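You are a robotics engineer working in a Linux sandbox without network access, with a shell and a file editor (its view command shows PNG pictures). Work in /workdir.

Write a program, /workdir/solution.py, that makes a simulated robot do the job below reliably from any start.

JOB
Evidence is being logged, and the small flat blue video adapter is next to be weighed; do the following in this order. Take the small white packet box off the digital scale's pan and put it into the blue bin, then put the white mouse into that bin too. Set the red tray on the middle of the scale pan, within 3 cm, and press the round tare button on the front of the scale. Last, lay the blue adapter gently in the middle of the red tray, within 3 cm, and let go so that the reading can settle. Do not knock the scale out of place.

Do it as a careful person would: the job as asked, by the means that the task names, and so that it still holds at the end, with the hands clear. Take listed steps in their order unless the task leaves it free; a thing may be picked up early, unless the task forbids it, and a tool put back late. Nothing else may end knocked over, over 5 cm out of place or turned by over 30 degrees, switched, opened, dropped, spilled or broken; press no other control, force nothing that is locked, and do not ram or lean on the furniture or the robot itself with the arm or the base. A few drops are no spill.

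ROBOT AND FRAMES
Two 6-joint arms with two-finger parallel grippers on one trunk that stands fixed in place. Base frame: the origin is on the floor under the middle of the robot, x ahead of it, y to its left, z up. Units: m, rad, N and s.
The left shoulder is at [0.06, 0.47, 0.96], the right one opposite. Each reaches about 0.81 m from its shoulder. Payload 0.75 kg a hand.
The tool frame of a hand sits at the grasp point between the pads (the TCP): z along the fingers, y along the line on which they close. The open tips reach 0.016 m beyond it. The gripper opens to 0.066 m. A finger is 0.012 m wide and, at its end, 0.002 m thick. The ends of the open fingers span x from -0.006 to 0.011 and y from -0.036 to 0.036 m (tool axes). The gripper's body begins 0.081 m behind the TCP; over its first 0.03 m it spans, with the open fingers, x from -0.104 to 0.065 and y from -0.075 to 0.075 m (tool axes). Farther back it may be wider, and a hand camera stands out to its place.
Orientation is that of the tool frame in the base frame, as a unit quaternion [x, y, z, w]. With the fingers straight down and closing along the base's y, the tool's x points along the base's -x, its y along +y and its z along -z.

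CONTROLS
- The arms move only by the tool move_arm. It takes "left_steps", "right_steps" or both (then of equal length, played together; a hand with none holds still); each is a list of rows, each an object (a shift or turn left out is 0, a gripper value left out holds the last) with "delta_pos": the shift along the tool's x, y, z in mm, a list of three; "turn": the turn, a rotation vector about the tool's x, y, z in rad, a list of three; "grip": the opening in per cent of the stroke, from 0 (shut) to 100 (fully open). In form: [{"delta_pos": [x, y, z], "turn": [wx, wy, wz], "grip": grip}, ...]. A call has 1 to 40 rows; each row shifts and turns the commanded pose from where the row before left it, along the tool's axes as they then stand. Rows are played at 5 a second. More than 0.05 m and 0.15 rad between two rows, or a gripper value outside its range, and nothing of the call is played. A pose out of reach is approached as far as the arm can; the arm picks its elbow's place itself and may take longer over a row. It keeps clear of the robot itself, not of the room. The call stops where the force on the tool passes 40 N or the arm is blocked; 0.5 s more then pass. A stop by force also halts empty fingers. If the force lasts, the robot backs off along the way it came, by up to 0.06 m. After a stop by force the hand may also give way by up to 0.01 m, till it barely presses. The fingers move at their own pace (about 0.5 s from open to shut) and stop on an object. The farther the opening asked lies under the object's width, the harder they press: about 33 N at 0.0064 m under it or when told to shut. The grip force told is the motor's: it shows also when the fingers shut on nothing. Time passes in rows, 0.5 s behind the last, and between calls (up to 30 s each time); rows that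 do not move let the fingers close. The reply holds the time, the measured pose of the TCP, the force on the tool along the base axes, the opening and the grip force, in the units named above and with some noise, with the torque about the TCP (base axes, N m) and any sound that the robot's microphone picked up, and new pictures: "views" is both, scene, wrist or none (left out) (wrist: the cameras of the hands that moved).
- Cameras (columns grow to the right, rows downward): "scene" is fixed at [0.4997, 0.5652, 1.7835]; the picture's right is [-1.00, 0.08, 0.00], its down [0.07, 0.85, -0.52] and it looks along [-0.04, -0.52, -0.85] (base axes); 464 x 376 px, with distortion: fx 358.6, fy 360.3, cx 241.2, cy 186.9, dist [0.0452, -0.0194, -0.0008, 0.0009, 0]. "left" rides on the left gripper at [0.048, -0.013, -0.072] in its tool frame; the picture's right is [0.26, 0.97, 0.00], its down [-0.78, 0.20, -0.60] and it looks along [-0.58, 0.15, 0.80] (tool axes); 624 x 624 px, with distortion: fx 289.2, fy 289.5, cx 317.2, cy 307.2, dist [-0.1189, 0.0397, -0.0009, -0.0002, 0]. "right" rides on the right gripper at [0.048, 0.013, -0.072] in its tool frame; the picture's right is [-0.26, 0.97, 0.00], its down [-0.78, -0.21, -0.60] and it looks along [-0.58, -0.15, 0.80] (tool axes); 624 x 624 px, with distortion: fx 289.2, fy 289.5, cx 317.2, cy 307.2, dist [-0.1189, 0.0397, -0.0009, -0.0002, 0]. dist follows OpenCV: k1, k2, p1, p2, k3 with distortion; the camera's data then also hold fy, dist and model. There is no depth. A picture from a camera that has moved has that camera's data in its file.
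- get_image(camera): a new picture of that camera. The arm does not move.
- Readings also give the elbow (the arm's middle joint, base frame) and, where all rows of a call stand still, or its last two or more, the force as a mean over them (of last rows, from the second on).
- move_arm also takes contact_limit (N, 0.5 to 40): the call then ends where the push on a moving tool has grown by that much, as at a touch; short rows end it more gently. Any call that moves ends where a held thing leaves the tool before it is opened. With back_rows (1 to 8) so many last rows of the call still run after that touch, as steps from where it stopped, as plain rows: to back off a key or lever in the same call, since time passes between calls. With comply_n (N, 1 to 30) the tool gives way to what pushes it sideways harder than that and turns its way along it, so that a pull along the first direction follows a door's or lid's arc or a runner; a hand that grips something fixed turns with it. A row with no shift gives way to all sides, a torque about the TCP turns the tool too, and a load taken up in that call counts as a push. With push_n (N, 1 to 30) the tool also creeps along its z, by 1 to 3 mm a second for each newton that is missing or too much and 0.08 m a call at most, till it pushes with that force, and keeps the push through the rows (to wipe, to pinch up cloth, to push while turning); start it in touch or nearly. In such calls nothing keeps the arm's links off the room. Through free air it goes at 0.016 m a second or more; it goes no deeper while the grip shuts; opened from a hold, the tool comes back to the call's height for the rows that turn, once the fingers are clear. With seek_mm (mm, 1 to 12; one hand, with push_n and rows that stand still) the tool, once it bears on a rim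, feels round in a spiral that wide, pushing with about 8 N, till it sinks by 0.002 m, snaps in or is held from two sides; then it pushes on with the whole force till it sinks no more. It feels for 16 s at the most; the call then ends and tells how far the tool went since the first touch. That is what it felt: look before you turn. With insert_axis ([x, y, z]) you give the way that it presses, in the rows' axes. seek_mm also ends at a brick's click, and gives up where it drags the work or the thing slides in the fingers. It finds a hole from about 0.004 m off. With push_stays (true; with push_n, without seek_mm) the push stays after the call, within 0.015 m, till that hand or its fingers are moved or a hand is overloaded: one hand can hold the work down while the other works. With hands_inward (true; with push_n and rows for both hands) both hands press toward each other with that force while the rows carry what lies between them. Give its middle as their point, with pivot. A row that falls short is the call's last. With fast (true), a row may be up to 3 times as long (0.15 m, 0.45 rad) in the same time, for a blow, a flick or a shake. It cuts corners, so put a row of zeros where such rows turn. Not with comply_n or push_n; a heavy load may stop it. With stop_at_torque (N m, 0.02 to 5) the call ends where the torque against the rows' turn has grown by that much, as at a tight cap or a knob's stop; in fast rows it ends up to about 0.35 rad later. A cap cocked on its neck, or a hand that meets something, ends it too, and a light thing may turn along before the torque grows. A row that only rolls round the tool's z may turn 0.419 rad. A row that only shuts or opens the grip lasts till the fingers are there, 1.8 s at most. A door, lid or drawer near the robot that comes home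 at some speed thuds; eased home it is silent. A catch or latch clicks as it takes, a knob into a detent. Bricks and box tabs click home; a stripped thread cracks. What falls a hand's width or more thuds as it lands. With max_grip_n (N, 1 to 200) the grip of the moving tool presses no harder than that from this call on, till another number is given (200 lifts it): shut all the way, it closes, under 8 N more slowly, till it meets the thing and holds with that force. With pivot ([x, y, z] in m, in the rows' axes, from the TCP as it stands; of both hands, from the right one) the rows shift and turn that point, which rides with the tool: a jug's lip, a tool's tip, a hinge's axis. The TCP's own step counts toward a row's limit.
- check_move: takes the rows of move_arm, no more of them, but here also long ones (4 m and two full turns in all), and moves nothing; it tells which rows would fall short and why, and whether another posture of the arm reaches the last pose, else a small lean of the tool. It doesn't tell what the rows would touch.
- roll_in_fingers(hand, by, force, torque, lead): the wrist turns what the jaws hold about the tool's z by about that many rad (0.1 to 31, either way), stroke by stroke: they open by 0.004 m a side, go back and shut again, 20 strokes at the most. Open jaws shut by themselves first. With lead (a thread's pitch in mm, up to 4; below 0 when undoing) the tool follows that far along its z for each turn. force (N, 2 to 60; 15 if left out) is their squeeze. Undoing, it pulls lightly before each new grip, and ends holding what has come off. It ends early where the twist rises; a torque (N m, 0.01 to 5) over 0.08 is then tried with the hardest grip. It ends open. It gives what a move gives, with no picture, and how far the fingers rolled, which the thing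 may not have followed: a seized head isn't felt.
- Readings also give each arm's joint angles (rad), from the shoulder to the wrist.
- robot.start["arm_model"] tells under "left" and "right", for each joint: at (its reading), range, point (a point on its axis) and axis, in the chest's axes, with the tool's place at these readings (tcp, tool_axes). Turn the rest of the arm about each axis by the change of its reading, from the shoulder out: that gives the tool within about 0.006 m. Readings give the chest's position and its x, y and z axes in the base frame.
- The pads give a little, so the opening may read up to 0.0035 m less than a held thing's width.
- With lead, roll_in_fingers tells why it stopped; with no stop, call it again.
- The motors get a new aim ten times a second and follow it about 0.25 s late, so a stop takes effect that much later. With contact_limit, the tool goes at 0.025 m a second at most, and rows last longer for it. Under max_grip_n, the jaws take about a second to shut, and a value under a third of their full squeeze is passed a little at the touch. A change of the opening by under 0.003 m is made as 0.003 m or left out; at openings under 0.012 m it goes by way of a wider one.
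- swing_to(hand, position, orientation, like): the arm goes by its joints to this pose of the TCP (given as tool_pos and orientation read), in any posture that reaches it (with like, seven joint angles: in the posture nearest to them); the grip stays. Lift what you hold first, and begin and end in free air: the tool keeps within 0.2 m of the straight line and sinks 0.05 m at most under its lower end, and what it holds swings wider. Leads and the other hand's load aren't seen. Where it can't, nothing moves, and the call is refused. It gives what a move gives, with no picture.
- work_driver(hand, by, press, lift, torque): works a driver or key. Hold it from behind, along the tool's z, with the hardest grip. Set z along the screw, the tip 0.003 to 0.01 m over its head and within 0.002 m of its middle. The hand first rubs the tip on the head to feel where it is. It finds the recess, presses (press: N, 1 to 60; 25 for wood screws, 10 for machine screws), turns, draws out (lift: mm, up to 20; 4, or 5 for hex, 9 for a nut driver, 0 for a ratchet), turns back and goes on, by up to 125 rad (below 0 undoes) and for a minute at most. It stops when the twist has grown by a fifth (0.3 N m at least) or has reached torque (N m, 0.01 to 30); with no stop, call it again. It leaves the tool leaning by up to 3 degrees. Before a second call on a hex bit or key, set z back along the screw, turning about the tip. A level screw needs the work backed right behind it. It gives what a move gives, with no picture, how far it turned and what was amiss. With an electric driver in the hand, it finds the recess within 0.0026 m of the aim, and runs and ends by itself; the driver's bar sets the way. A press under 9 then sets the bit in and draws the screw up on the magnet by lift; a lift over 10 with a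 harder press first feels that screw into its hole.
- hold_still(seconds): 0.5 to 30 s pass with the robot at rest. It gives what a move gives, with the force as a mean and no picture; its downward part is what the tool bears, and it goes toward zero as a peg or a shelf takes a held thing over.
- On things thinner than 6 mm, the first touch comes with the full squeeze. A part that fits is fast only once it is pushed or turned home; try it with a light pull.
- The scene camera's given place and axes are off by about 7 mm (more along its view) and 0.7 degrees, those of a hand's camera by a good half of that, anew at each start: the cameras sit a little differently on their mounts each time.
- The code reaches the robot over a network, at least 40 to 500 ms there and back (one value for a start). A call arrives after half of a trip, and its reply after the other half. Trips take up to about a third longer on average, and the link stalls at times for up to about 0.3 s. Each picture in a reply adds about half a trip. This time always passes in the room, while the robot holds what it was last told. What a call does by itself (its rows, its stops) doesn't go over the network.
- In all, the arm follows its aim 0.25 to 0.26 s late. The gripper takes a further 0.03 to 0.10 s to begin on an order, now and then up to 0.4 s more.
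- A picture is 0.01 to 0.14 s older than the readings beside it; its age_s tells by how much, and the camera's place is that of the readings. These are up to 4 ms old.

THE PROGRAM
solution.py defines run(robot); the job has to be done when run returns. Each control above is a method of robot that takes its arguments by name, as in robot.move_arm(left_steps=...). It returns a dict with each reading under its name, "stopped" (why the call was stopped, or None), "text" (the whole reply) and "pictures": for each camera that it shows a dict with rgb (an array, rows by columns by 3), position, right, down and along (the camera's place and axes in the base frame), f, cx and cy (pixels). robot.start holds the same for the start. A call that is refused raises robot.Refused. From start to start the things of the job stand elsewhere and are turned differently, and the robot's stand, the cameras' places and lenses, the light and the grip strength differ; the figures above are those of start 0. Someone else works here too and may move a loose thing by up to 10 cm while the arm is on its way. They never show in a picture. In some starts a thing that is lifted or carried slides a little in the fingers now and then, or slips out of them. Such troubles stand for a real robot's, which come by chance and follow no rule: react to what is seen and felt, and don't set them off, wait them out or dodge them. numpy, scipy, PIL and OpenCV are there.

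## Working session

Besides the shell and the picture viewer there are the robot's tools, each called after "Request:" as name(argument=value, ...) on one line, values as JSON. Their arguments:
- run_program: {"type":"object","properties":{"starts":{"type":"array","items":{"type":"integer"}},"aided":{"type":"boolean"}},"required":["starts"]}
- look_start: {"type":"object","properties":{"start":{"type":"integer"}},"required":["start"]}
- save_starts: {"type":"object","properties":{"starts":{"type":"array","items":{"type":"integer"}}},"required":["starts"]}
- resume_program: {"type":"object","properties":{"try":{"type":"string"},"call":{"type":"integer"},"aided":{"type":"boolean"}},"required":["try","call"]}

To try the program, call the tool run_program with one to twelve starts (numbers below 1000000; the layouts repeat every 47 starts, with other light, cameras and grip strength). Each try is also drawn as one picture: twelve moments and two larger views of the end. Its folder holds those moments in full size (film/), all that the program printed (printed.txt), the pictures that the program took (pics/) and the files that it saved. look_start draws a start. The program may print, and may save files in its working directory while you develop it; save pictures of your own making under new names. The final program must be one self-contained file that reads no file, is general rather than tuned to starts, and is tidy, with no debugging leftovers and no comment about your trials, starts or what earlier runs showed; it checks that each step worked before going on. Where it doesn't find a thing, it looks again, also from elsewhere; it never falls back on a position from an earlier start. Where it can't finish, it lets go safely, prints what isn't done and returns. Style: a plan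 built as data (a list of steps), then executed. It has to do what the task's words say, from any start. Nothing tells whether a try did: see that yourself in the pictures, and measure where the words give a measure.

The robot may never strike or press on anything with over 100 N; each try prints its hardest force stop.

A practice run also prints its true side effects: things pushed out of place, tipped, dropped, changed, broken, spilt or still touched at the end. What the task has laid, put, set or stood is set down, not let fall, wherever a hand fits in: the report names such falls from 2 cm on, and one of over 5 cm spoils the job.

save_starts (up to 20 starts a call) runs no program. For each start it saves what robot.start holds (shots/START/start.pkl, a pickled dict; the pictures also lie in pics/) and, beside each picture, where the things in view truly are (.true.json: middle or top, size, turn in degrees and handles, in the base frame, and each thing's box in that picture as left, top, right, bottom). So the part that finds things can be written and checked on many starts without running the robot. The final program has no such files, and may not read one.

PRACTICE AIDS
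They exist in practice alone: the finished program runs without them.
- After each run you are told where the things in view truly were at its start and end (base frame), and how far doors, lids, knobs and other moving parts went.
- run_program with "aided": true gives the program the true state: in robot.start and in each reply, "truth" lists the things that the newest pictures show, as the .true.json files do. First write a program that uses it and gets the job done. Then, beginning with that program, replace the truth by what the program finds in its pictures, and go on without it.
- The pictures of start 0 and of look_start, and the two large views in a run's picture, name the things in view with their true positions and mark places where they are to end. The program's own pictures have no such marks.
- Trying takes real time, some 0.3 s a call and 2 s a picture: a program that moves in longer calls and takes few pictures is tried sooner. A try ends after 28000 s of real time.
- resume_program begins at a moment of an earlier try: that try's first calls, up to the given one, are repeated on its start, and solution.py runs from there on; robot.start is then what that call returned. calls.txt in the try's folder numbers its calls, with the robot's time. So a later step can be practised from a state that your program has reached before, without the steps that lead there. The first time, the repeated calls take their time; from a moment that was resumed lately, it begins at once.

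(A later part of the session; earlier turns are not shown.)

```bash
cd /workdir; mkdir -p dev; cat > dev/table.py <<'E'
import json,pickle,sys,glob
import numpy as np
for s in range(60):
    T={}
    for c in ['scene','left','right']:
        for t in json.load(open(f'shots/{s}/pics/000_{c}.true.json'))['things']: T.setdefault(t['name'],t)
    st=pickle.load(open(f'shots/{s}/start.pkl','rb'))
    def f(n):
        t=T.get(n)
        if not t: return '   none   '
        c=t.get('centre',t.get('top'))
        return '%.3f %6.3f %.3f %4d|'%(c[0],c[1],c[2],t.get('yaw',0))
    print('%2d'%s,*[f(n) for n in ['screen wipes box','parts bin','mouse','reject tray','parcel scale pan','parcel scale tare button','video adapter']])
    if s==0: N=set(T)
    if set(T)!=N: print(set(T)^N)
print()
for s in range(60):
    T={}
    for c in ['scene','left','right']:
        for t in json.load(open(f'shots/{s}/pics/000_{c}.true.json'))['things']: T.setdefault(t['name'],t)
    st=pickle.load(open(f'shots/{s}/start.pkl','rb'))
    if s<25: print(s,[T[n].get('size') for n in sorted(T)], st['pictures']['scene']['position'],st['pictures']['scene']['along'],st['pictures']['scene']['f'],st['left_tool_pos'],st['right_tool_pos'],st['chest position'])
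E
python3 dev/table.py
```

```text
 0 0.560  0.090 1.000  180| 0.630 -0.120 0.885 -180| 0.414 -0.161 0.857  -63| 0.486 -0.307 0.852 -180| 0.560  0.160 0.945  -90| 0.396  0.100 0.904    0| 0.557  0.387 0.848  149|
 1 0.510 -0.060 1.000  180| 0.580 -0.270 0.885 -180| 0.346 -0.309 0.857  -65| 0.435 -0.429 0.852 -180| 0.510  0.010 0.945  -90| 0.346 -0.050 0.904    0| 0.453  0.312 0.848  170|
{'note pad', 'second near repair desk laptop lid', 'laptop', 'laptop power adapter'}
 2 0.510  0.040 1.000  180| 0.601 -0.220 0.885  -94| 0.364 -0.139 0.857  -71| 0.436 -0.385 0.852  180| 0.510  0.110 0.945  -90| 0.346  0.050 0.904    0| 0.430  0.420 0.848  174|
{'note pad', 'second near repair desk laptop lid', 'laptop', 'laptop power adapter'}
 3 0.510  0.040 1.000  180| 0.643 -0.282 0.885 -176| 0.417 -0.181 0.857  -94| 0.437 -0.337 0.852  180| 0.510  0.110 0.945  -90| 0.346  0.050 0.904    0| 0.430  0.426 0.848  -81|
{'note pad', 'second near repair desk laptop lid', 'laptop', 'laptop power adapter'}
 4 0.510  0.040 1.000  180| 0.580 -0.170 0.885 -180| 0.399 -0.152 0.857  -35| 0.407 -0.332 0.852  180| 0.510  0.110 0.945  -90| 0.346  0.050 0.904    0| 0.533  0.394 0.848 -108|
 5 0.510  0.040 1.000  180| 0.635 -0.197 0.885  -96| 0.390 -0.252 0.857   22| 0.427 -0.417 0.852  180|    none    0.346  0.050 0.904    0| 0.389  0.431 0.848 -156|
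{'note pad', 'parcel scale pan', 'second near repair desk laptop lid', 'laptop', 'laptop power adapter'}
 6 0.560  0.090 1.000  180| 0.686 -0.144 0.885    3| 0.380 -0.135 0.857 -174| 0.488 -0.284 0.852  180| 0.560  0.160 0.945  -90| 0.396  0.100 0.904    0| 0.516  0.427 0.848  -80|
 7 0.510  0.040 1.000  180| 0.560 -0.179 0.885   94| 0.372 -0.305 0.857  -92| 0.435 -0.394 0.852  180| 0.510  0.110 0.945  -90| 0.346  0.050 0.904    0| 0.538  0.392 0.848   94|
{'note pad', 'second near repair desk laptop lid', 'laptop', 'laptop power adapter'}
 8 0.510  0.040 1.000  180| 0.588 -0.228 0.885   -2| 0.350 -0.144 0.857  -15| 0.396 -0.293 0.852  180| 0.510  0.110 0.945  -90| 0.346  0.050 0.904    0| 0.409  0.410 0.848 -148|
 9 0.510  0.040 1.000  180| 0.631 -0.214 0.885 -160| 0.409 -0.154 0.857   54| 0.415 -0.370 0.852  180| 0.510  0.110 0.945  -90| 0.346  0.050 0.904    0| 0.432  0.360 0.848   -9|
{'note pad', 'second near repair desk laptop lid', 'laptop', 'laptop power adapter'}
10 0.510  0.040 1.000  180| 0.644 -0.196 0.885   -7| 0.383 -0.174 0.857  177| 0.405 -0.335 0.852  180| 0.510  0.110 0.945  -90| 0.346  0.050 0.904    0| 0.554  0.388 0.848  -40|
11 0.510  0.090 1.000  180| 0.604 -0.119 0.885  -80| 0.361 -0.076 0.857 -169| 0.420 -0.298 0.852  180| 0.510  0.160 0.945  -90| 0.346  0.100 0.904    0| 0.502  0.395 0.848  -63|
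{'note pad', 'second near repair desk laptop lid', 'laptop'}
12 0.510  0.040 1.000  180| 0.578 -0.179 0.885   82| 0.383 -0.173 0.857  106| 0.433 -0.381 0.852  180| 0.510  0.110 0.945  -90| 0.346  0.050 0.904    0| 0.457  0.435 0.848 -100|
{'note pad', 'second near repair desk laptop lid', 'laptop', 'laptop power adapter'}
13 0.510  0.040 1.000  180| 0.602 -0.198 0.885    0| 0.402 -0.151 0.857  149| 0.410 -0.368 0.852  180| 0.510  0.110 0.945  -90| 0.346  0.050 0.904    0| 0.552  0.366 0.848 -108|
14 0.510  0.040 1.000  180| 0.623 -0.227 0.885  -78| 0.350 -0.118 0.857 -109| 0.397 -0.344 0.852  180| 0.510  0.110 0.945  -90| 0.346  0.050 0.904    0| 0.483  0.410 0.848  -86|
{'note pad', 'second near repair desk laptop lid', 'laptop'}
15 0.510  0.040 1.000  180| 0.580 -0.170 0.885  180| 0.431 -0.147 0.857  155| 0.431 -0.327 0.852  180| 0.510  0.110 0.945  -90| 0.346  0.050 0.904    0| 0.477  0.446 0.848 -110|
16 0.510  0.040 1.000  180| 0.522 -0.196 0.885   -9| 0.352 -0.265 0.857  -19| 0.425 -0.381 0.852  180| 0.510  0.110 0.945  -90| 0.346  0.050 0.904    0| 0.429  0.399 0.848  176|
17 0.510  0.040 1.000  180| 0.595 -0.196 0.885 -151| 0.366 -0.158 0.857 -142| 0.429 -0.385 0.852  180| 0.510  0.110 0.945  -90| 0.346  0.050 0.904    0| 0.483  0.333 0.848  133|
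{'note pad', 'second near repair desk laptop lid', 'laptop', 'laptop power adapter'}
18 0.510  0.040 1.000  180| 0.632 -0.268 0.885   16| 0.420 -0.216 0.857   11| 0.430 -0.381 0.852  180| 0.510  0.110 0.945  -90| 0.346  0.050 0.904    0| 0.526  0.323 0.848  162|
{'note pad', 'second near repair desk laptop lid', 'laptop', 'laptop power adapter'}
19 0.510  0.040 1.000  180| 0.610 -0.188 0.885  165| 0.370 -0.234 0.857   84| 0.413 -0.364 0.852  180| 0.510  0.110 0.945  -90| 0.346  0.050 0.904    0| 0.560  0.359 0.848 -144|
20 0.510  0.040 1.000  180| 0.614 -0.191 0.885    5| 0.413 -0.217 0.857 -136| 0.420 -0.380 0.852  180| 0.510  0.110 0.945  -90| 0.346  0.050 0.904    0| 0.516  0.369 0.848    8|
{'note pad', 'second near repair desk laptop lid', 'laptop', 'laptop power adapter'}
21 0.510  0.040 1.000  180| 0.568 -0.174 0.885   97| 0.402 -0.222 0.857 -176| 0.426 -0.404 0.852  180| 0.510  0.110 0.945  -90| 0.346  0.050 0.904    0| 0.532  0.371 0.848  -86|
{'note pad', 'second near repair desk laptop lid', 'laptop', 'laptop power adapter'}
22 0.510  0.040 1.000  180| 0.625 -0.217 0.885  158| 0.380 -0.160 0.857  -49| 0.426 -0.420 0.852  180| 0.510  0.110 0.945  -90| 0.346  0.050 0.904    0| 0.497  0.377 0.848 -128|
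23 0.510 -0.060 1.000  180| 0.627 -0.335 0.885  176| 0.462 -0.207 0.857   93| 0.439 -0.513 0.852  180| 0.510  0.010 0.945  -90| 0.346 -0.050 0.904    0| 0.501  0.298 0.848  -95|
24 0.510  0.040 1.000  180| 0.608 -0.270 0.885  -10| 0.328 -0.150 0.857  -93| 0.409 -0.345 0.852  180|    none    0.346  0.050 0.904    0| 0.424  0.444 0.848  127|
{'note pad', 'parcel scale pan', 'second near repair desk laptop lid', 'laptop', 'laptop power adapter'}
25 0.510  0.040 1.000  180| 0.580 -0.170 0.885 -180| 0.353 -0.176 0.857   62| 0.398 -0.298 0.852  180| 0.510  0.110 0.945  -90| 0.346  0.050 0.904    0| 0.433  0.324 0.848   33|
26 0.560  0.090 1.000  180| 0.651 -0.111 0.885   87| 0.464 -0.131 0.857  -83| 0.482 -0.358 0.852  180| 0.560  0.160 0.945  -90| 0.396  0.100 0.904    0| 0.518  0.394 0.848   43|
27 0.510  0.040 1.000  180| 0.612 -0.268 0.885 -165| 0.355 -0.124 0.857  -41| 0.395 -0.282 0.852  180|    none    0.346  0.050 0.904    0| 0.455  0.396 0.848  -82|
{'note pad', 'parcel scale pan', 'second near repair desk laptop lid', 'laptop', 'laptop power adapter'}
28 0.510  0.040 1.000  180| 0.616 -0.235 0.885  -80| 0.353 -0.115 0.857  -85| 0.402 -0.234 0.852  180| 0.510  0.110 0.945  -90| 0.346  0.050 0.904    0| 0.499  0.388 0.848  163|
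29 0.510  0.040 1.000  180| 0.602 -0.177 0.885  107| 0.399 -0.233 0.857  -82| 0.436 -0.353 0.852 -180| 0.510  0.110 0.945  -90| 0.346  0.050 0.904    0| 0.435  0.442 0.848   23|
30 0.510  0.140 1.000  180| 0.614 -0.107 0.885 -179| 0.449 -0.032 0.857 -162| 0.433 -0.247 0.852 -180| 0.510  0.210 0.945  -90| 0.346  0.150 0.904    0| 0.463  0.531 0.848  -70|
31 0.510  0.240 1.000  180| 0.604 -0.054 0.885    5| 0.367  0.065 0.857  144| 0.401 -0.104 0.852  180| 0.510  0.310 0.945  -90| 0.346  0.250 0.904    0| 0.534  0.514 0.848 -109|
{'tied power cable', 'desktop computer'}
32 0.510  0.040 1.000  180| 0.633 -0.229 0.885  -96| 0.336 -0.158 0.857 -161| 0.404 -0.328 0.852  180| 0.510  0.110 0.945  -90| 0.346  0.050 0.904    0| 0.444  0.399 0.848   64|
{'note pad', 'second near repair desk laptop lid', 'laptop', 'laptop power adapter'}
33 0.510  0.090 1.000  180| 0.645 -0.222 0.885    4| 0.356 -0.146 0.857  -59| 0.423 -0.332 0.852  180| 0.510  0.160 0.945  -90| 0.346  0.100 0.904    0| 0.476  0.461 0.848   61|
{'note pad', 'second near repair desk laptop lid', 'laptop'}
34 0.560  0.090 1.000  180| 0.674 -0.169 0.885   -4| 0.462 -0.151 0.857  -40| 0.456 -0.292 0.852  180| 0.560  0.160 0.945  -90| 0.396  0.100 0.904    0| 0.466  0.490 0.848 -130|
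{'note pad'}
35 0.510  0.040 1.000  180| 0.580 -0.170 0.885  180| 0.404 -0.210 0.857 -128| 0.402 -0.336 0.852  180| 0.510  0.110 0.945  -90| 0.346  0.050 0.904    0| 0.417  0.389 0.848  -39|
{'note pad', 'second near repair desk laptop lid', 'laptop', 'laptop power adapter'}
36 0.510  0.040 1.000  180| 0.625 -0.185 0.885    0| 0.421 -0.119 0.857 -107| 0.435 -0.372 0.852 -180| 0.510  0.110 0.945  -90| 0.346  0.050 0.904    0| 0.502  0.367 0.848  -21|
{'note pad', 'second near repair desk laptop lid', 'laptop', 'laptop power adapter'}
37 0.510  0.040 1.000  180| 0.589 -0.192 0.885  166| 0.365 -0.216 0.857  -94| 0.431 -0.375 0.852  180| 0.510  0.110 0.945  -90| 0.346  0.050 0.904    0| 0.548  0.385 0.848  -74|
38 0.510  0.040 1.000  180| 0.647 -0.198 0.885    7| 0.402 -0.181 0.857   90| 0.435 -0.358 0.852 -180| 0.510  0.110 0.945  -90| 0.346  0.050 0.904    0| 0.396  0.363 0.848   -5|
{'note pad', 'second near repair desk laptop lid', 'laptop', 'laptop power adapter'}
39 0.510  0.040 1.000  180| 0.640 -0.280 0.885  169| 0.488 -0.198 0.857    2| 0.425 -0.356 0.852  180| 0.510  0.110 0.945  -90| 0.346  0.050 0.904    0| 0.505  0.420 0.848  126|
40 0.510  0.140 1.000  180| 0.611 -0.089 0.885  -93| 0.433 -0.045 0.857   10| 0.410 -0.241 0.852  180| 0.510  0.210 0.945  -90| 0.346  0.150 0.904    0| 0.538  0.443 0.848  -78|
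{'tied power cable'}
41 0.510  0.090 1.000  180| 0.594 -0.121 0.885   93| 0.368 -0.170 0.857  -90| 0.406 -0.264 0.852  180| 0.510  0.160 0.945  -90| 0.346  0.100 0.904    0| 0.419  0.402 0.848 -155|
{'note pad', 'second near repair desk laptop lid', 'laptop'}
42 0.510  0.040 1.000  180| 0.605 -0.234 0.885   84| 0.404 -0.225 0.857  -38| 0.432 -0.418 0.852  180| 0.510  0.110 0.945  -90| 0.346  0.050 0.904    0| 0.531  0.355 0.848  -65|
43 0.510  0.040 1.000  180| 0.558 -0.197 0.885  180| 0.377 -0.238 0.857  -57| 0.426 -0.367 0.852  180| 0.510  0.110 0.945  -90| 0.346  0.050 0.904    0| 0.457  0.363 0.848  149|
{'note pad', 'second near repair desk laptop lid', 'laptop', 'laptop power adapter'}
44 0.510  0.040 1.000  180| 0.620 -0.242 0.885  178| 0.417 -0.187 0.857   74| 0.434 -0.383 0.852  180| 0.510  0.110 0.945  -90| 0.346  0.050 0.904    0| 0.426  0.433 0.848  119|
45 0.560  0.190 1.000  180| 0.639 -0.016 0.885 -100| 0.389  0.013 0.857  -10| 0.484 -0.255 0.852  180| 0.560  0.260 0.945  -90| 0.397  0.200 0.904    0| 0.466  0.465 0.848 -165|
46 0.510  0.040 1.000  180| 0.609 -0.217 0.885 -174| 0.349 -0.218 0.857 -101| 0.422 -0.408 0.852  180| 0.510  0.110 0.945  -90| 0.346  0.050 0.904    0| 0.504  0.335 0.848  177|
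{'note pad', 'second near repair desk laptop lid', 'laptop', 'laptop power adapter'}
47 0.560  0.090 1.000  180| 0.630 -0.120 0.885 -180| 0.414 -0.161 0.857  -63| 0.486 -0.307 0.852 -180| 0.560  0.160 0.945  -90| 0.396  0.100 0.904    0| 0.557  0.387 0.848  149|
48 0.510 -0.060 1.000  180| 0.580 -0.270 0.885 -180| 0.346 -0.309 0.857  -65| 0.435 -0.429 0.852 -180|    none    0.346 -0.050 0.904    0| 0.453  0.312 0.848  170|
{'note pad', 'parcel scale pan', 'second near repair desk laptop lid', 'laptop', 'laptop power adapter'}
49 0.510  0.040 1.000  180| 0.601 -0.220 0.885  -94| 0.364 -0.139 0.857  -71| 0.436 -0.385 0.852  180| 0.510  0.110 0.945  -90| 0.346  0.050 0.904    0| 0.430  0.420 0.848  174|
{'note pad', 'second near repair desk laptop lid', 'laptop', 'laptop power adapter'}
50 0.510  0.040 1.000  180| 0.643 -0.282 0.885 -176| 0.417 -0.181 0.857  -94| 0.437 -0.337 0.852  180| 0.510  0.110 0.945  -90| 0.346  0.050 0.904    0| 0.430  0.426 0.848  -81|
51 0.510  0.040 1.000  180| 0.580 -0.170 0.885  180| 0.399 -0.152 0.857  -35| 0.407 -0.332 0.852  180| 0.510  0.110 0.945  -90| 0.346  0.050 0.904    0| 0.533  0.394 0.848 -108|
{'note pad', 'second near repair desk laptop lid', 'laptop', 'laptop power adapter'}
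52 0.510  0.040 1.000  180| 0.635 -0.197 0.885  -96| 0.390 -0.252 0.857   22| 0.427 -0.417 0.852  180| 0.510  0.110 0.945  -90| 0.346  0.050 0.904    0| 0.389  0.431 0.848 -156|
53 0.560  0.090 1.000  180| 0.686 -0.144 0.885    3| 0.380 -0.135 0.857 -174| 0.488 -0.284 0.852  180| 0.560  0.160 0.945  -90| 0.396  0.100 0.904    0| 0.516  0.427 0.848  -80|
54 0.510  0.040 1.000  180| 0.560 -0.179 0.885   94| 0.372 -0.305 0.857  -92| 0.435 -0.394 0.852  180| 0.510  0.110 0.945  -90| 0.346  0.050 0.904    0| 0.538  0.392 0.848   94|
{'note pad', 'second near repair desk laptop lid', 'laptop', 'laptop power adapter'}
55 0.510  0.040 1.000  180| 0.588 -0.228 0.885   -2| 0.350 -0.144 0.857  -15| 0.396 -0.293 0.852  180| 0.510  0.110 0.945  -90| 0.346  0.050 0.904    0| 0.409  0.410 0.848 -148|
{'note pad', 'second near repair desk laptop lid', 'laptop', 'laptop power adapter'}
56 0.510  0.040 1.000  180| 0.631 -0.214 0.885 -160| 0.409 -0.154 0.857   54| 0.415 -0.370 0.852  180| 0.510  0.110 0.945  -90| 0.346  0.050 0.904    0| 0.432  0.360 0.848   -9|
{'note pad', 'second near repair desk laptop lid', 'laptop', 'laptop power adapter'}
57 0.510  0.040 1.000  180| 0.644 -0.196 0.885   -8| 0.383 -0.174 0.857  177| 0.405 -0.335 0.852  180| 0.510  0.110 0.945  -90| 0.346  0.050 0.904    0| 0.554  0.388 0.848  -40|
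58 0.510  0.090 1.000  180| 0.604 -0.119 0.885  -80| 0.361 -0.076 0.857 -169| 0.420 -0.298 0.852  180| 0.510  0.160 0.945  -90| 0.346  0.100 0.904    0| 0.502  0.395 0.848  -63|
59 0.510  0.040 1.000  180| 0.578 -0.179 0.885   82| 0.383 -0.173 0.857  106| 0.433 -0.381 0.852  180| 0.510  0.110 0.945  -90| 0.346  0.050 0.904    0| 0.457  0.435 0.848 -100|
{'note pad', 'second near repair desk laptop lid', 'laptop', 'laptop power adapter'}

0 [[0.062, 0.108, 0.035], [0.32, 0.36, 0.42], [0.296, 0.22], None, [0.17, 0.21, 0.09], [0.16, 0.08, 0.025], [0.075, 0.05, 0.11], [0.04, 0.052, 0.016]] [0.4997 0.5652 1.7835] [-0.0431 -0.5198 -0.8532] 358.6 [0.3057, 0.1794, 1.1378] [0.2758, -0.0894, 1.137] [0.0001, 0.0001, 0.96]
1 [[0.38, 0.25, 0.018], [0.12, 0.06, 0.04], [0.062, 0.108, 0.035], [0.076, 0.076, 0.006], [0.32, 0.36, 0.42], [0.296, 0.22], None, [0.17, 0.21, 0.09], [0.16, 0.08, 0.025], [0.075, 0.05, 0.11], None, [0.04, 0.052, 0.016]] [-0.1059 -0.3251  1.7893] [ 0.5005  0.3012 -0.8116] 376.0 [0.3007, 0.4701, 1.158] [0.2826, -0.2139, 1.1383] [0.0, 0.0, 0.9601]
2 [[0.38, 0.25, 0.018], [0.12, 0.06, 0.04], [0.062, 0.108, 0.035], [0.076, 0.076, 0.006], [0.32, 0.36, 0.42], [0.296, 0.22], None, [0.17, 0.21, 0.09], [0.16, 0.08, 0.025], [0.075, 0.05, 0.11], None, [0.04, 0.052, 0.016]] [0.1611 0.6616 1.877 ] [ 0.2058 -0.5678 -0.797 ] 401.4 [0.2642, 0.6449, 1.129] [0.3039, -0.1814, 1.1388] [0.0, -0.0, 0.9599]
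3 [[0.38, 0.25, 0.018], [0.12, 0.06, 0.04], [0.062, 0.108, 0.035], [0.076, 0.076, 0.006], [0.32, 0.36, 0.42], [0.296, 0.22], None, [0.17, 0.21, 0.09], [0.16, 0.08, 0.025], [0.075, 0.05, 0.11], None, [0.04, 0.052, 0.016]] [0.3968 0.8041 1.7917] [-0.0263 -0.6707 -0.7412] 384.3 [0.2671, 0.6419, 1.1302] [0.2611, -0.1258, 1.1376] [0.0, 0.0, 0.9599]
4 [[0.062, 0.108, 0.035], [0.32, 0.36, 0.42], [0.296, 0.22], None, [0.17, 0.21, 0.09], [0.16, 0.08, 0.025], [0.075, 0.05, 0.11], [0.04, 0.052, 0.016]] [ 0.4212 -0.5345  1.7898] [-0.0757  0.5349 -0.8415] 375.8 [0.2608, 0.1275, 1.1378] [0.2732, -0.0977, 1.1371] [-0.0001, -0.0001, 0.96]
5 [[0.38, 0.25, 0.018], [0.12, 0.06, 0.04], [0.062, 0.108, 0.035], [0.076, 0.076, 0.006], [0.32, 0.36, 0.42], None, [0.17, 0.21, 0.09], [0.16, 0.08, 0.025], [0.075, 0.05, 0.11], None, [0.04, 0.052, 0.016]] [ 0.8168 -0.571   1.7663] [-0.482   0.4694 -0.7398] 403.8 [0.2708, 0.6375, 1.1295] [0.2619, -0.1242, 1.1376] [0.0001, 0.0001, 0.9601]
6 [[0.062, 0.108, 0.035], [0.32, 0.36, 0.42], [0.296, 0.22], None, [0.17, 0.21, 0.09], [0.16, 0.08, 0.025], [0.075, 0.05, 0.11], [0.04, 0.052, 0.016]] [ 0.6146 -0.4767  1.7718] [-0.2315  0.515  -0.8253] 406.6 [0.3095, 0.1728, 1.1377] [0.2669, -0.1135, 1.1369] [-0.0001, 0.0, 0.9598]
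7 [[0.38, 0.25, 0.018], [0.12, 0.06, 0.04], [0.062, 0.108, 0.035], [0.076, 0.076, 0.006], [0.32, 0.36, 0.42], [0.296, 0.22], None, [0.17, 0.21, 0.09], [0.16, 0.08, 0.025], [0.075, 0.05, 0.11], None, [0.04, 0.052, 0.016]] [0.711  0.8823 1.6477] [-0.3752 -0.6689 -0.6417] 446.0 [0.2727, 0.6345, 1.1311] [0.3047, -0.18, 1.1381] [0.0, 0.0002, 0.96]
8 [[0.062, 0.108, 0.035], [0.32, 0.36, 0.42], [0.296, 0.22], None, [0.17, 0.21, 0.09], [0.16, 0.08, 0.025], [0.075, 0.05, 0.11], [0.04, 0.052, 0.016]] [ 0.5143 -0.5406  1.7162] [-0.2073  0.5549 -0.8057] 371.9 [0.2708, 0.106, 1.1369] [0.2587, -0.1316, 1.1382] [-0.0002, -0.0, 0.96]
9 [[0.38, 0.25, 0.018], [0.12, 0.06, 0.04], [0.062, 0.108, 0.035], [0.076, 0.076, 0.006], [0.32, 0.36, 0.42], [0.296, 0.22], None, [0.17, 0.21, 0.09], [0.16, 0.08, 0.025], [0.075, 0.05, 0.11], None, [0.04, 0.052, 0.016]] [0.3225 0.9991 1.5525] [ 0.0753 -0.8558 -0.5117] 481.5 [0.2669, 0.6415, 1.1293] [0.3047, -0.1809, 1.1657] [0.0, -0.0002, 0.9601]
10 [[0.062, 0.108, 0.035], [0.32, 0.36, 0.42], [0.296, 0.22], None, [0.17, 0.21, 0.09], [0.16, 0.08, 0.025], [0.075, 0.05, 0.11], [0.04, 0.052, 0.016]] [ 0.9197 -0.4485  1.6874] [-0.537   0.4344 -0.7231] 414.5 [0.2713, 0.1029, 1.1372] [0.2662, -0.1144, 1.1375] [0.0002, -0.0001, 0.96]
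11 [[0.38, 0.25, 0.018], [0.062, 0.108, 0.035], [0.076, 0.076, 0.006], [0.32, 0.36, 0.42], [0.296, 0.22], None, [0.17, 0.21, 0.09], [0.16, 0.08, 0.025], [0.075, 0.05, 0.11], None, [0.04, 0.052, 0.016]] [0.4157 0.7493 1.881 ] [ 0.0024 -0.5959 -0.8031] 442.6 [0.2418, 0.6681, 1.1282] [0.2824, -0.0681, 1.1362] [-0.0001, -0.0001, 0.96]
12 [[0.38, 0.25, 0.018], [0.12, 0.06, 0.04], [0.062, 0.108, 0.035], [0.076, 0.076, 0.006], [0.32, 0.36, 0.42], [0.296, 0.22], None, [0.17, 0.21, 0.09], [0.16, 0.08, 0.025], [0.075, 0.05, 0.11], None, [0.04, 0.052, 0.016]] [0.2411 0.6671 1.8964] [ 0.1371 -0.5533 -0.8216] 403.1 [0.2631, 0.6469, 1.1294] [0.2744, -0.0948, 1.1377] [-0.0, -0.0002, 0.9601]
13 [[0.062, 0.108, 0.035], [0.32, 0.36, 0.42], [0.296, 0.22], None, [0.17, 0.21, 0.09], [0.16, 0.08, 0.025], [0.075, 0.05, 0.11], [0.04, 0.052, 0.016]] [ 0.6237 -0.554   1.7788] [-0.2889  0.5051 -0.8133] 428.7 [0.2635, 0.123, 1.1371] [0.2572, -0.1345, 1.1377] [-0.0, -0.0, 0.96]
14 [[0.38, 0.25, 0.018], [0.062, 0.108, 0.035], [0.076, 0.076, 0.006], [0.32, 0.36, 0.42], [0.296, 0.22], None, [0.17, 0.21, 0.09], [0.16, 0.08, 0.025], [0.075, 0.05, 0.11], None, [0.04, 0.052, 0.016]] [ 0.8315 -0.3522  1.8648] [-0.4602  0.3283 -0.8249] 376.3 [0.2613, 0.6476, 1.1286] [0.2571, -0.1346, 1.1376] [0.0001, -0.0001, 0.96]
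15 [[0.062, 0.108, 0.035], [0.32, 0.36, 0.42], [0.296, 0.22], None, [0.17, 0.21, 0.09], [0.16, 0.08, 0.025], [0.075, 0.05, 0.11], [0.04, 0.052, 0.016]] [0.3861 0.7309 1.6846] [ 0.0139 -0.6579 -0.753 ] 345.7 [0.2569, 0.1347, 1.1375] [0.2703, -0.1052, 1.1369] [0.0001, -0.0, 0.9601]
16 [[0.062, 0.108, 0.035], [0.32, 0.36, 0.42], [0.296, 0.22], None, [0.17, 0.21, 0.09], [0.16, 0.08, 0.025], [0.075, 0.05, 0.11], [0.04, 0.052, 0.016]] [0.5255 0.9712 1.8721] [-0.1473 -0.6947 -0.7041] 500.7 [0.2726, 0.0993, 1.1364] [0.3056, -0.1792, 1.1375] [0.0001, -0.0001, 0.9601]
17 [[0.38, 0.25, 0.018], [0.12, 0.06, 0.04], [0.062, 0.108, 0.035], [0.076, 0.076, 0.006], [0.32, 0.36, 0.42], [0.296, 0.22], None, [0.17, 0.21, 0.09], [0.16, 0.08, 0.025], [0.075, 0.05, 0.11], None, [0.04, 0.052, 0.016]] [0.6715 0.7596 1.8166] [-0.2407 -0.6262 -0.7416] 459.4 [0.2681, 0.6403, 1.128] [0.3008, -0.1868, 1.1386] [-0.0001, 0.0001, 0.96]
18 [[0.38, 0.25, 0.018], [0.12, 0.06, 0.04], [0.062, 0.108, 0.035], [0.076, 0.076, 0.006], [0.32, 0.36, 0.42], [0.296, 0.22], None, [0.17, 0.21, 0.09], [0.16, 0.08, 0.025], [0.075, 0.05, 0.11], None, [0.04, 0.052, 0.016]] [0.4539 0.9511 1.6248] [-0.0499 -0.8026 -0.5945] 424.7 [0.2749, 0.632, 1.1293] [0.3079, -0.1749, 1.1376] [-0.0, 0.0, 0.9601]
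19 [[0.062, 0.108, 0.035], [0.32, 0.36, 0.42], [0.296, 0.22], None, [0.17, 0.21, 0.09], [0.16, 0.08, 0.025], [0.075, 0.05, 0.11], [0.04, 0.052, 0.016]] [0.6548 0.6977 2.0949] [-0.1586 -0.5008 -0.8509] 478.6 [0.273, 0.099, 1.1365] [0.2677, -0.112, 1.1371] [0.0, 0.0, 0.96]
20 [[0.38, 0.25, 0.018], [0.12, 0.06, 0.04], [0.062, 0.108, 0.035], [0.076, 0.076, 0.006], [0.32, 0.36, 0.42], [0.296, 0.22], None, [0.17, 0.21, 0.09], [0.16, 0.08, 0.025], [0.075, 0.05, 0.11], None, [0.04, 0.052, 0.016]] [0.6424 0.9343 1.6284] [-0.2947 -0.7405 -0.604 ] 467.8 [0.269, 0.6395, 1.1309] [0.3044, -0.181, 1.1382] [0.0, -0.0001, 0.9601]
21 [[0.38, 0.25, 0.018], [0.12, 0.06, 0.04], [0.062, 0.108, 0.035], [0.076, 0.076, 0.006], [0.32, 0.36, 0.42], [0.296, 0.22], None, [0.17, 0.21, 0.09], [0.16, 0.08, 0.025], [0.075, 0.05, 0.11], None, [0.04, 0.052, 0.016]] [0.6312 0.8509 1.7277] [-0.298  -0.6581 -0.6914] 439.2 [0.2694, 0.6388, 1.1315] [0.2614, -0.1255, 1.1372] [-0.0, 0.0001, 0.9599]
22 [[0.062, 0.108, 0.035], [0.32, 0.36, 0.42], [0.296, 0.22], None, [0.17, 0.21, 0.09], [0.16, 0.08, 0.025], [0.075, 0.05, 0.11], [0.04, 0.052, 0.016]] [0.5604 0.6331 1.7187] [-0.1568 -0.6004 -0.7842] 345.6 [0.2719, 0.1027, 1.1376] [0.2575, -0.1342, 1.1379] [0.0, -0.0003, 0.96]
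23 [[0.062, 0.108, 0.035], [0.32, 0.36, 0.42], [0.296, 0.22], None, [0.17, 0.21, 0.09], [0.16, 0.08, 0.025], [0.075, 0.05, 0.11], [0.04, 0.052, 0.016]] [0.3108 0.5226 1.7693] [ 0.1072 -0.5881 -0.8016] 344.5 [0.285, 0.0558, 1.1363] [0.287, -0.2076, 1.1383] [-0.0001, -0.0, 0.9598]
24 [[0.38, 0.25, 0.018], [0.12, 0.06, 0.04], [0.062, 0.108, 0.035], [0.076, 0.076, 0.006], [0.32, 0.36, 0.42], None, [0.17, 0.21, 0.09], [0.16, 0.08, 0.025], [0.075, 0.05, 0.11], None, [0.04, 0.052, 0.016]] [ 0.7469 -0.5294  1.7548] [-0.4299  0.4817 -0.7637] 370.7 [0.2646, 0.6448, 1.1292] [0.3113, -0.1696, 1.1378] [0.0, 0.0, 0.9602]
```

```bash
cd /workdir; cat > dev/mont.py <<'E'
import sys,cv2,numpy as np
def mont(files,cols,out,scale=1.0,labels=None):
    ims=[cv2.imread(f) if isinstance(f,str) else f for f in files]
    h=max(i.shape[0] for i in ims);w=max(i.shape[1] for i in ims)
    rows=(len(ims)+cols-1)//cols
    M=np.zeros((rows*h,cols*w,3),np.uint8)
    for k,i in enumerate(ims):
        i=i.copy()
        if labels: cv2.putText(i,str(labels[k]),(5,20),0,0.6,(0,255,255),2)
        M[k//cols*h:k//cols*h+i.shape[0],k%cols*w:k%cols*w+i.shape[1]]=i
    if scale!=1: M=cv2.resize(M,None,fx=scale,fy=scale,interpolation=cv2.INTER_AREA if scale<1 else cv2.INTER_CUBIC)
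    cv2.imwrite(out,M)
if __name__=='__main__':
    mont(sys.argv[4:],int(sys.argv[1]),sys.argv[2],float(sys.argv[3]),[ '/'.join(f.split('/')[-3:]).replace('/pics','').replace('.png','') for f in sys.argv[4:]])
E
python3 dev/mont.py 4 dev/m1.png 1 $(for i in 0 1 2 3 4 5 6 7 8 9 10 11; do echo shots/$i/pics/000_scene.png; done)
```

```text
(no output)
```

View /workdir/dev/m1.png

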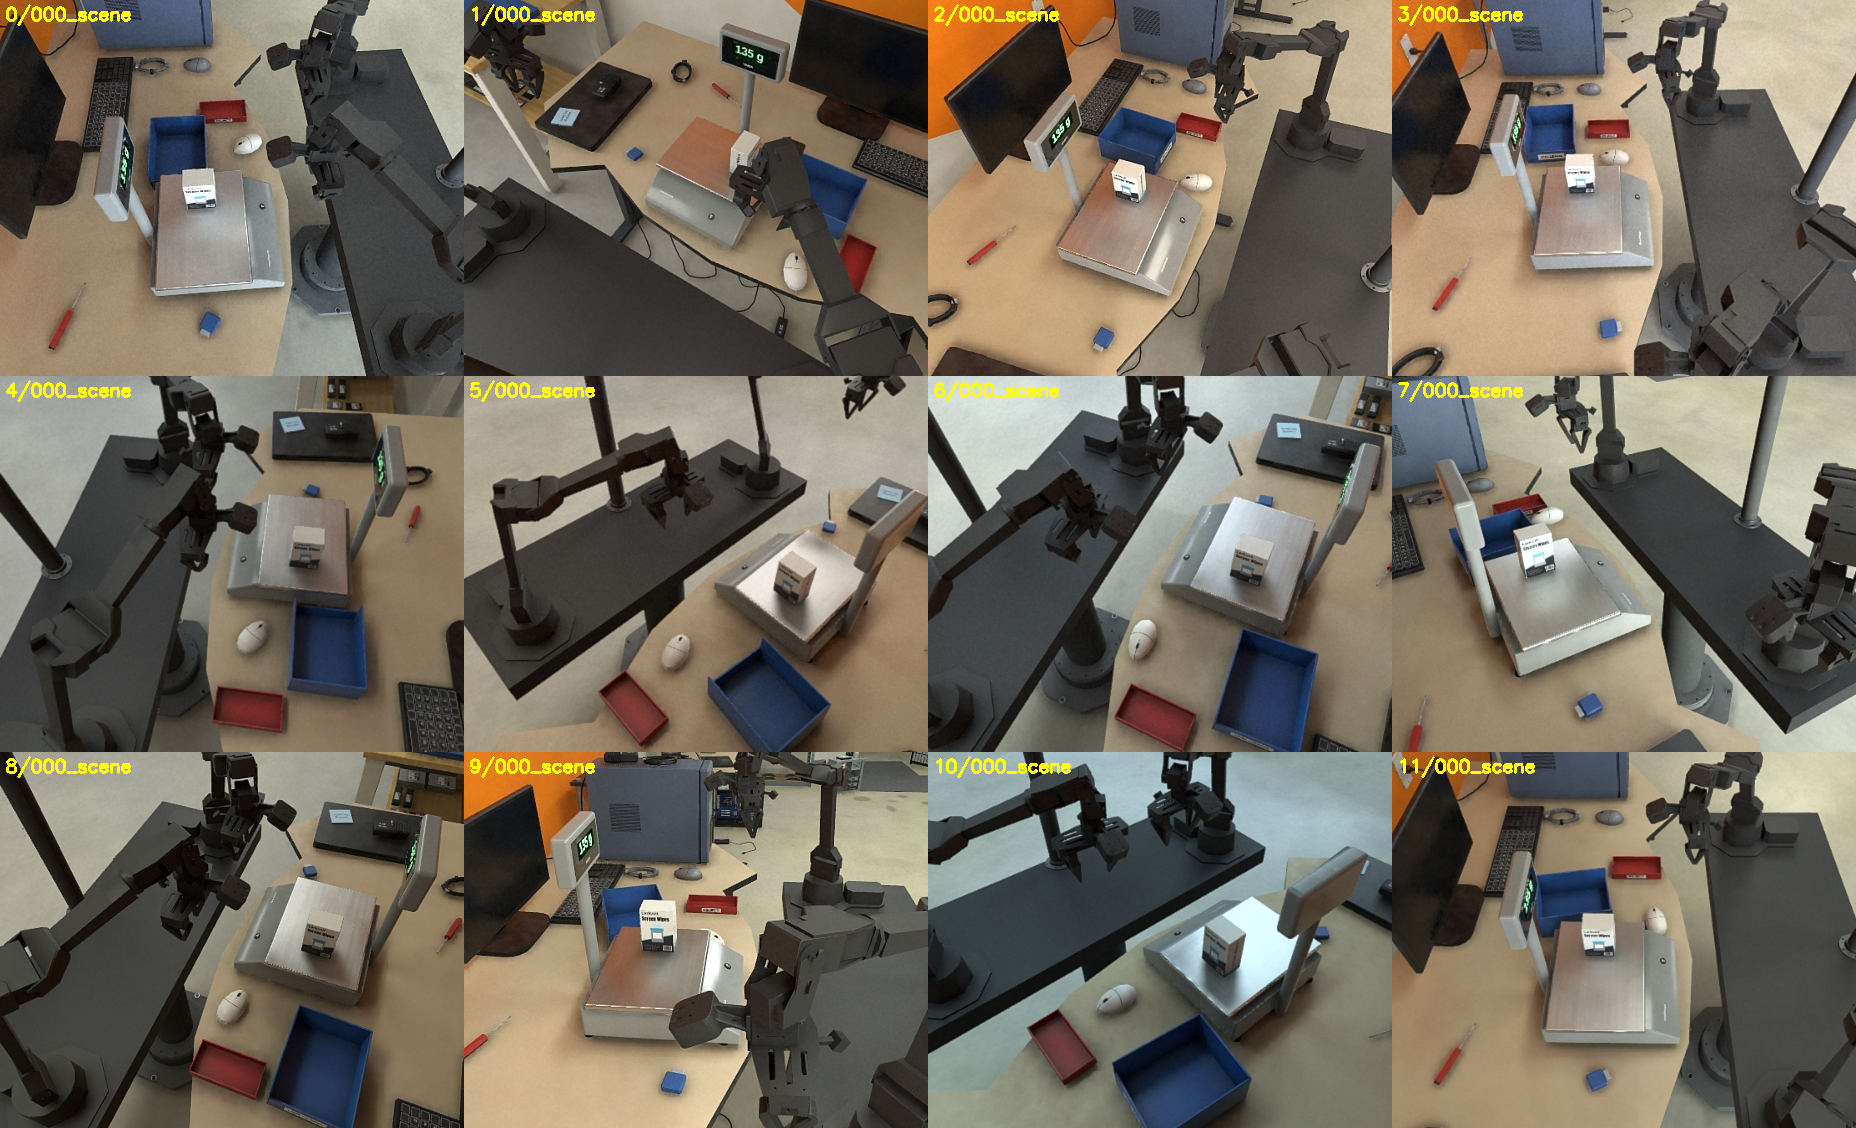

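```bash
cd /workdir; python3 dev/mont.py 5 dev/m1.png 0.85 $(for i in $(seq 12 31); do echo shots/$i/pics/000_scene.png; done); python3 dev/mont.py 4 dev/m2.png 0.75 $(for i in 1 2 3 4 5 6; do echo shots/$i/pics/000_right.png shots/$i/pics/000_left.png; done)
```

```text
(no output)
```

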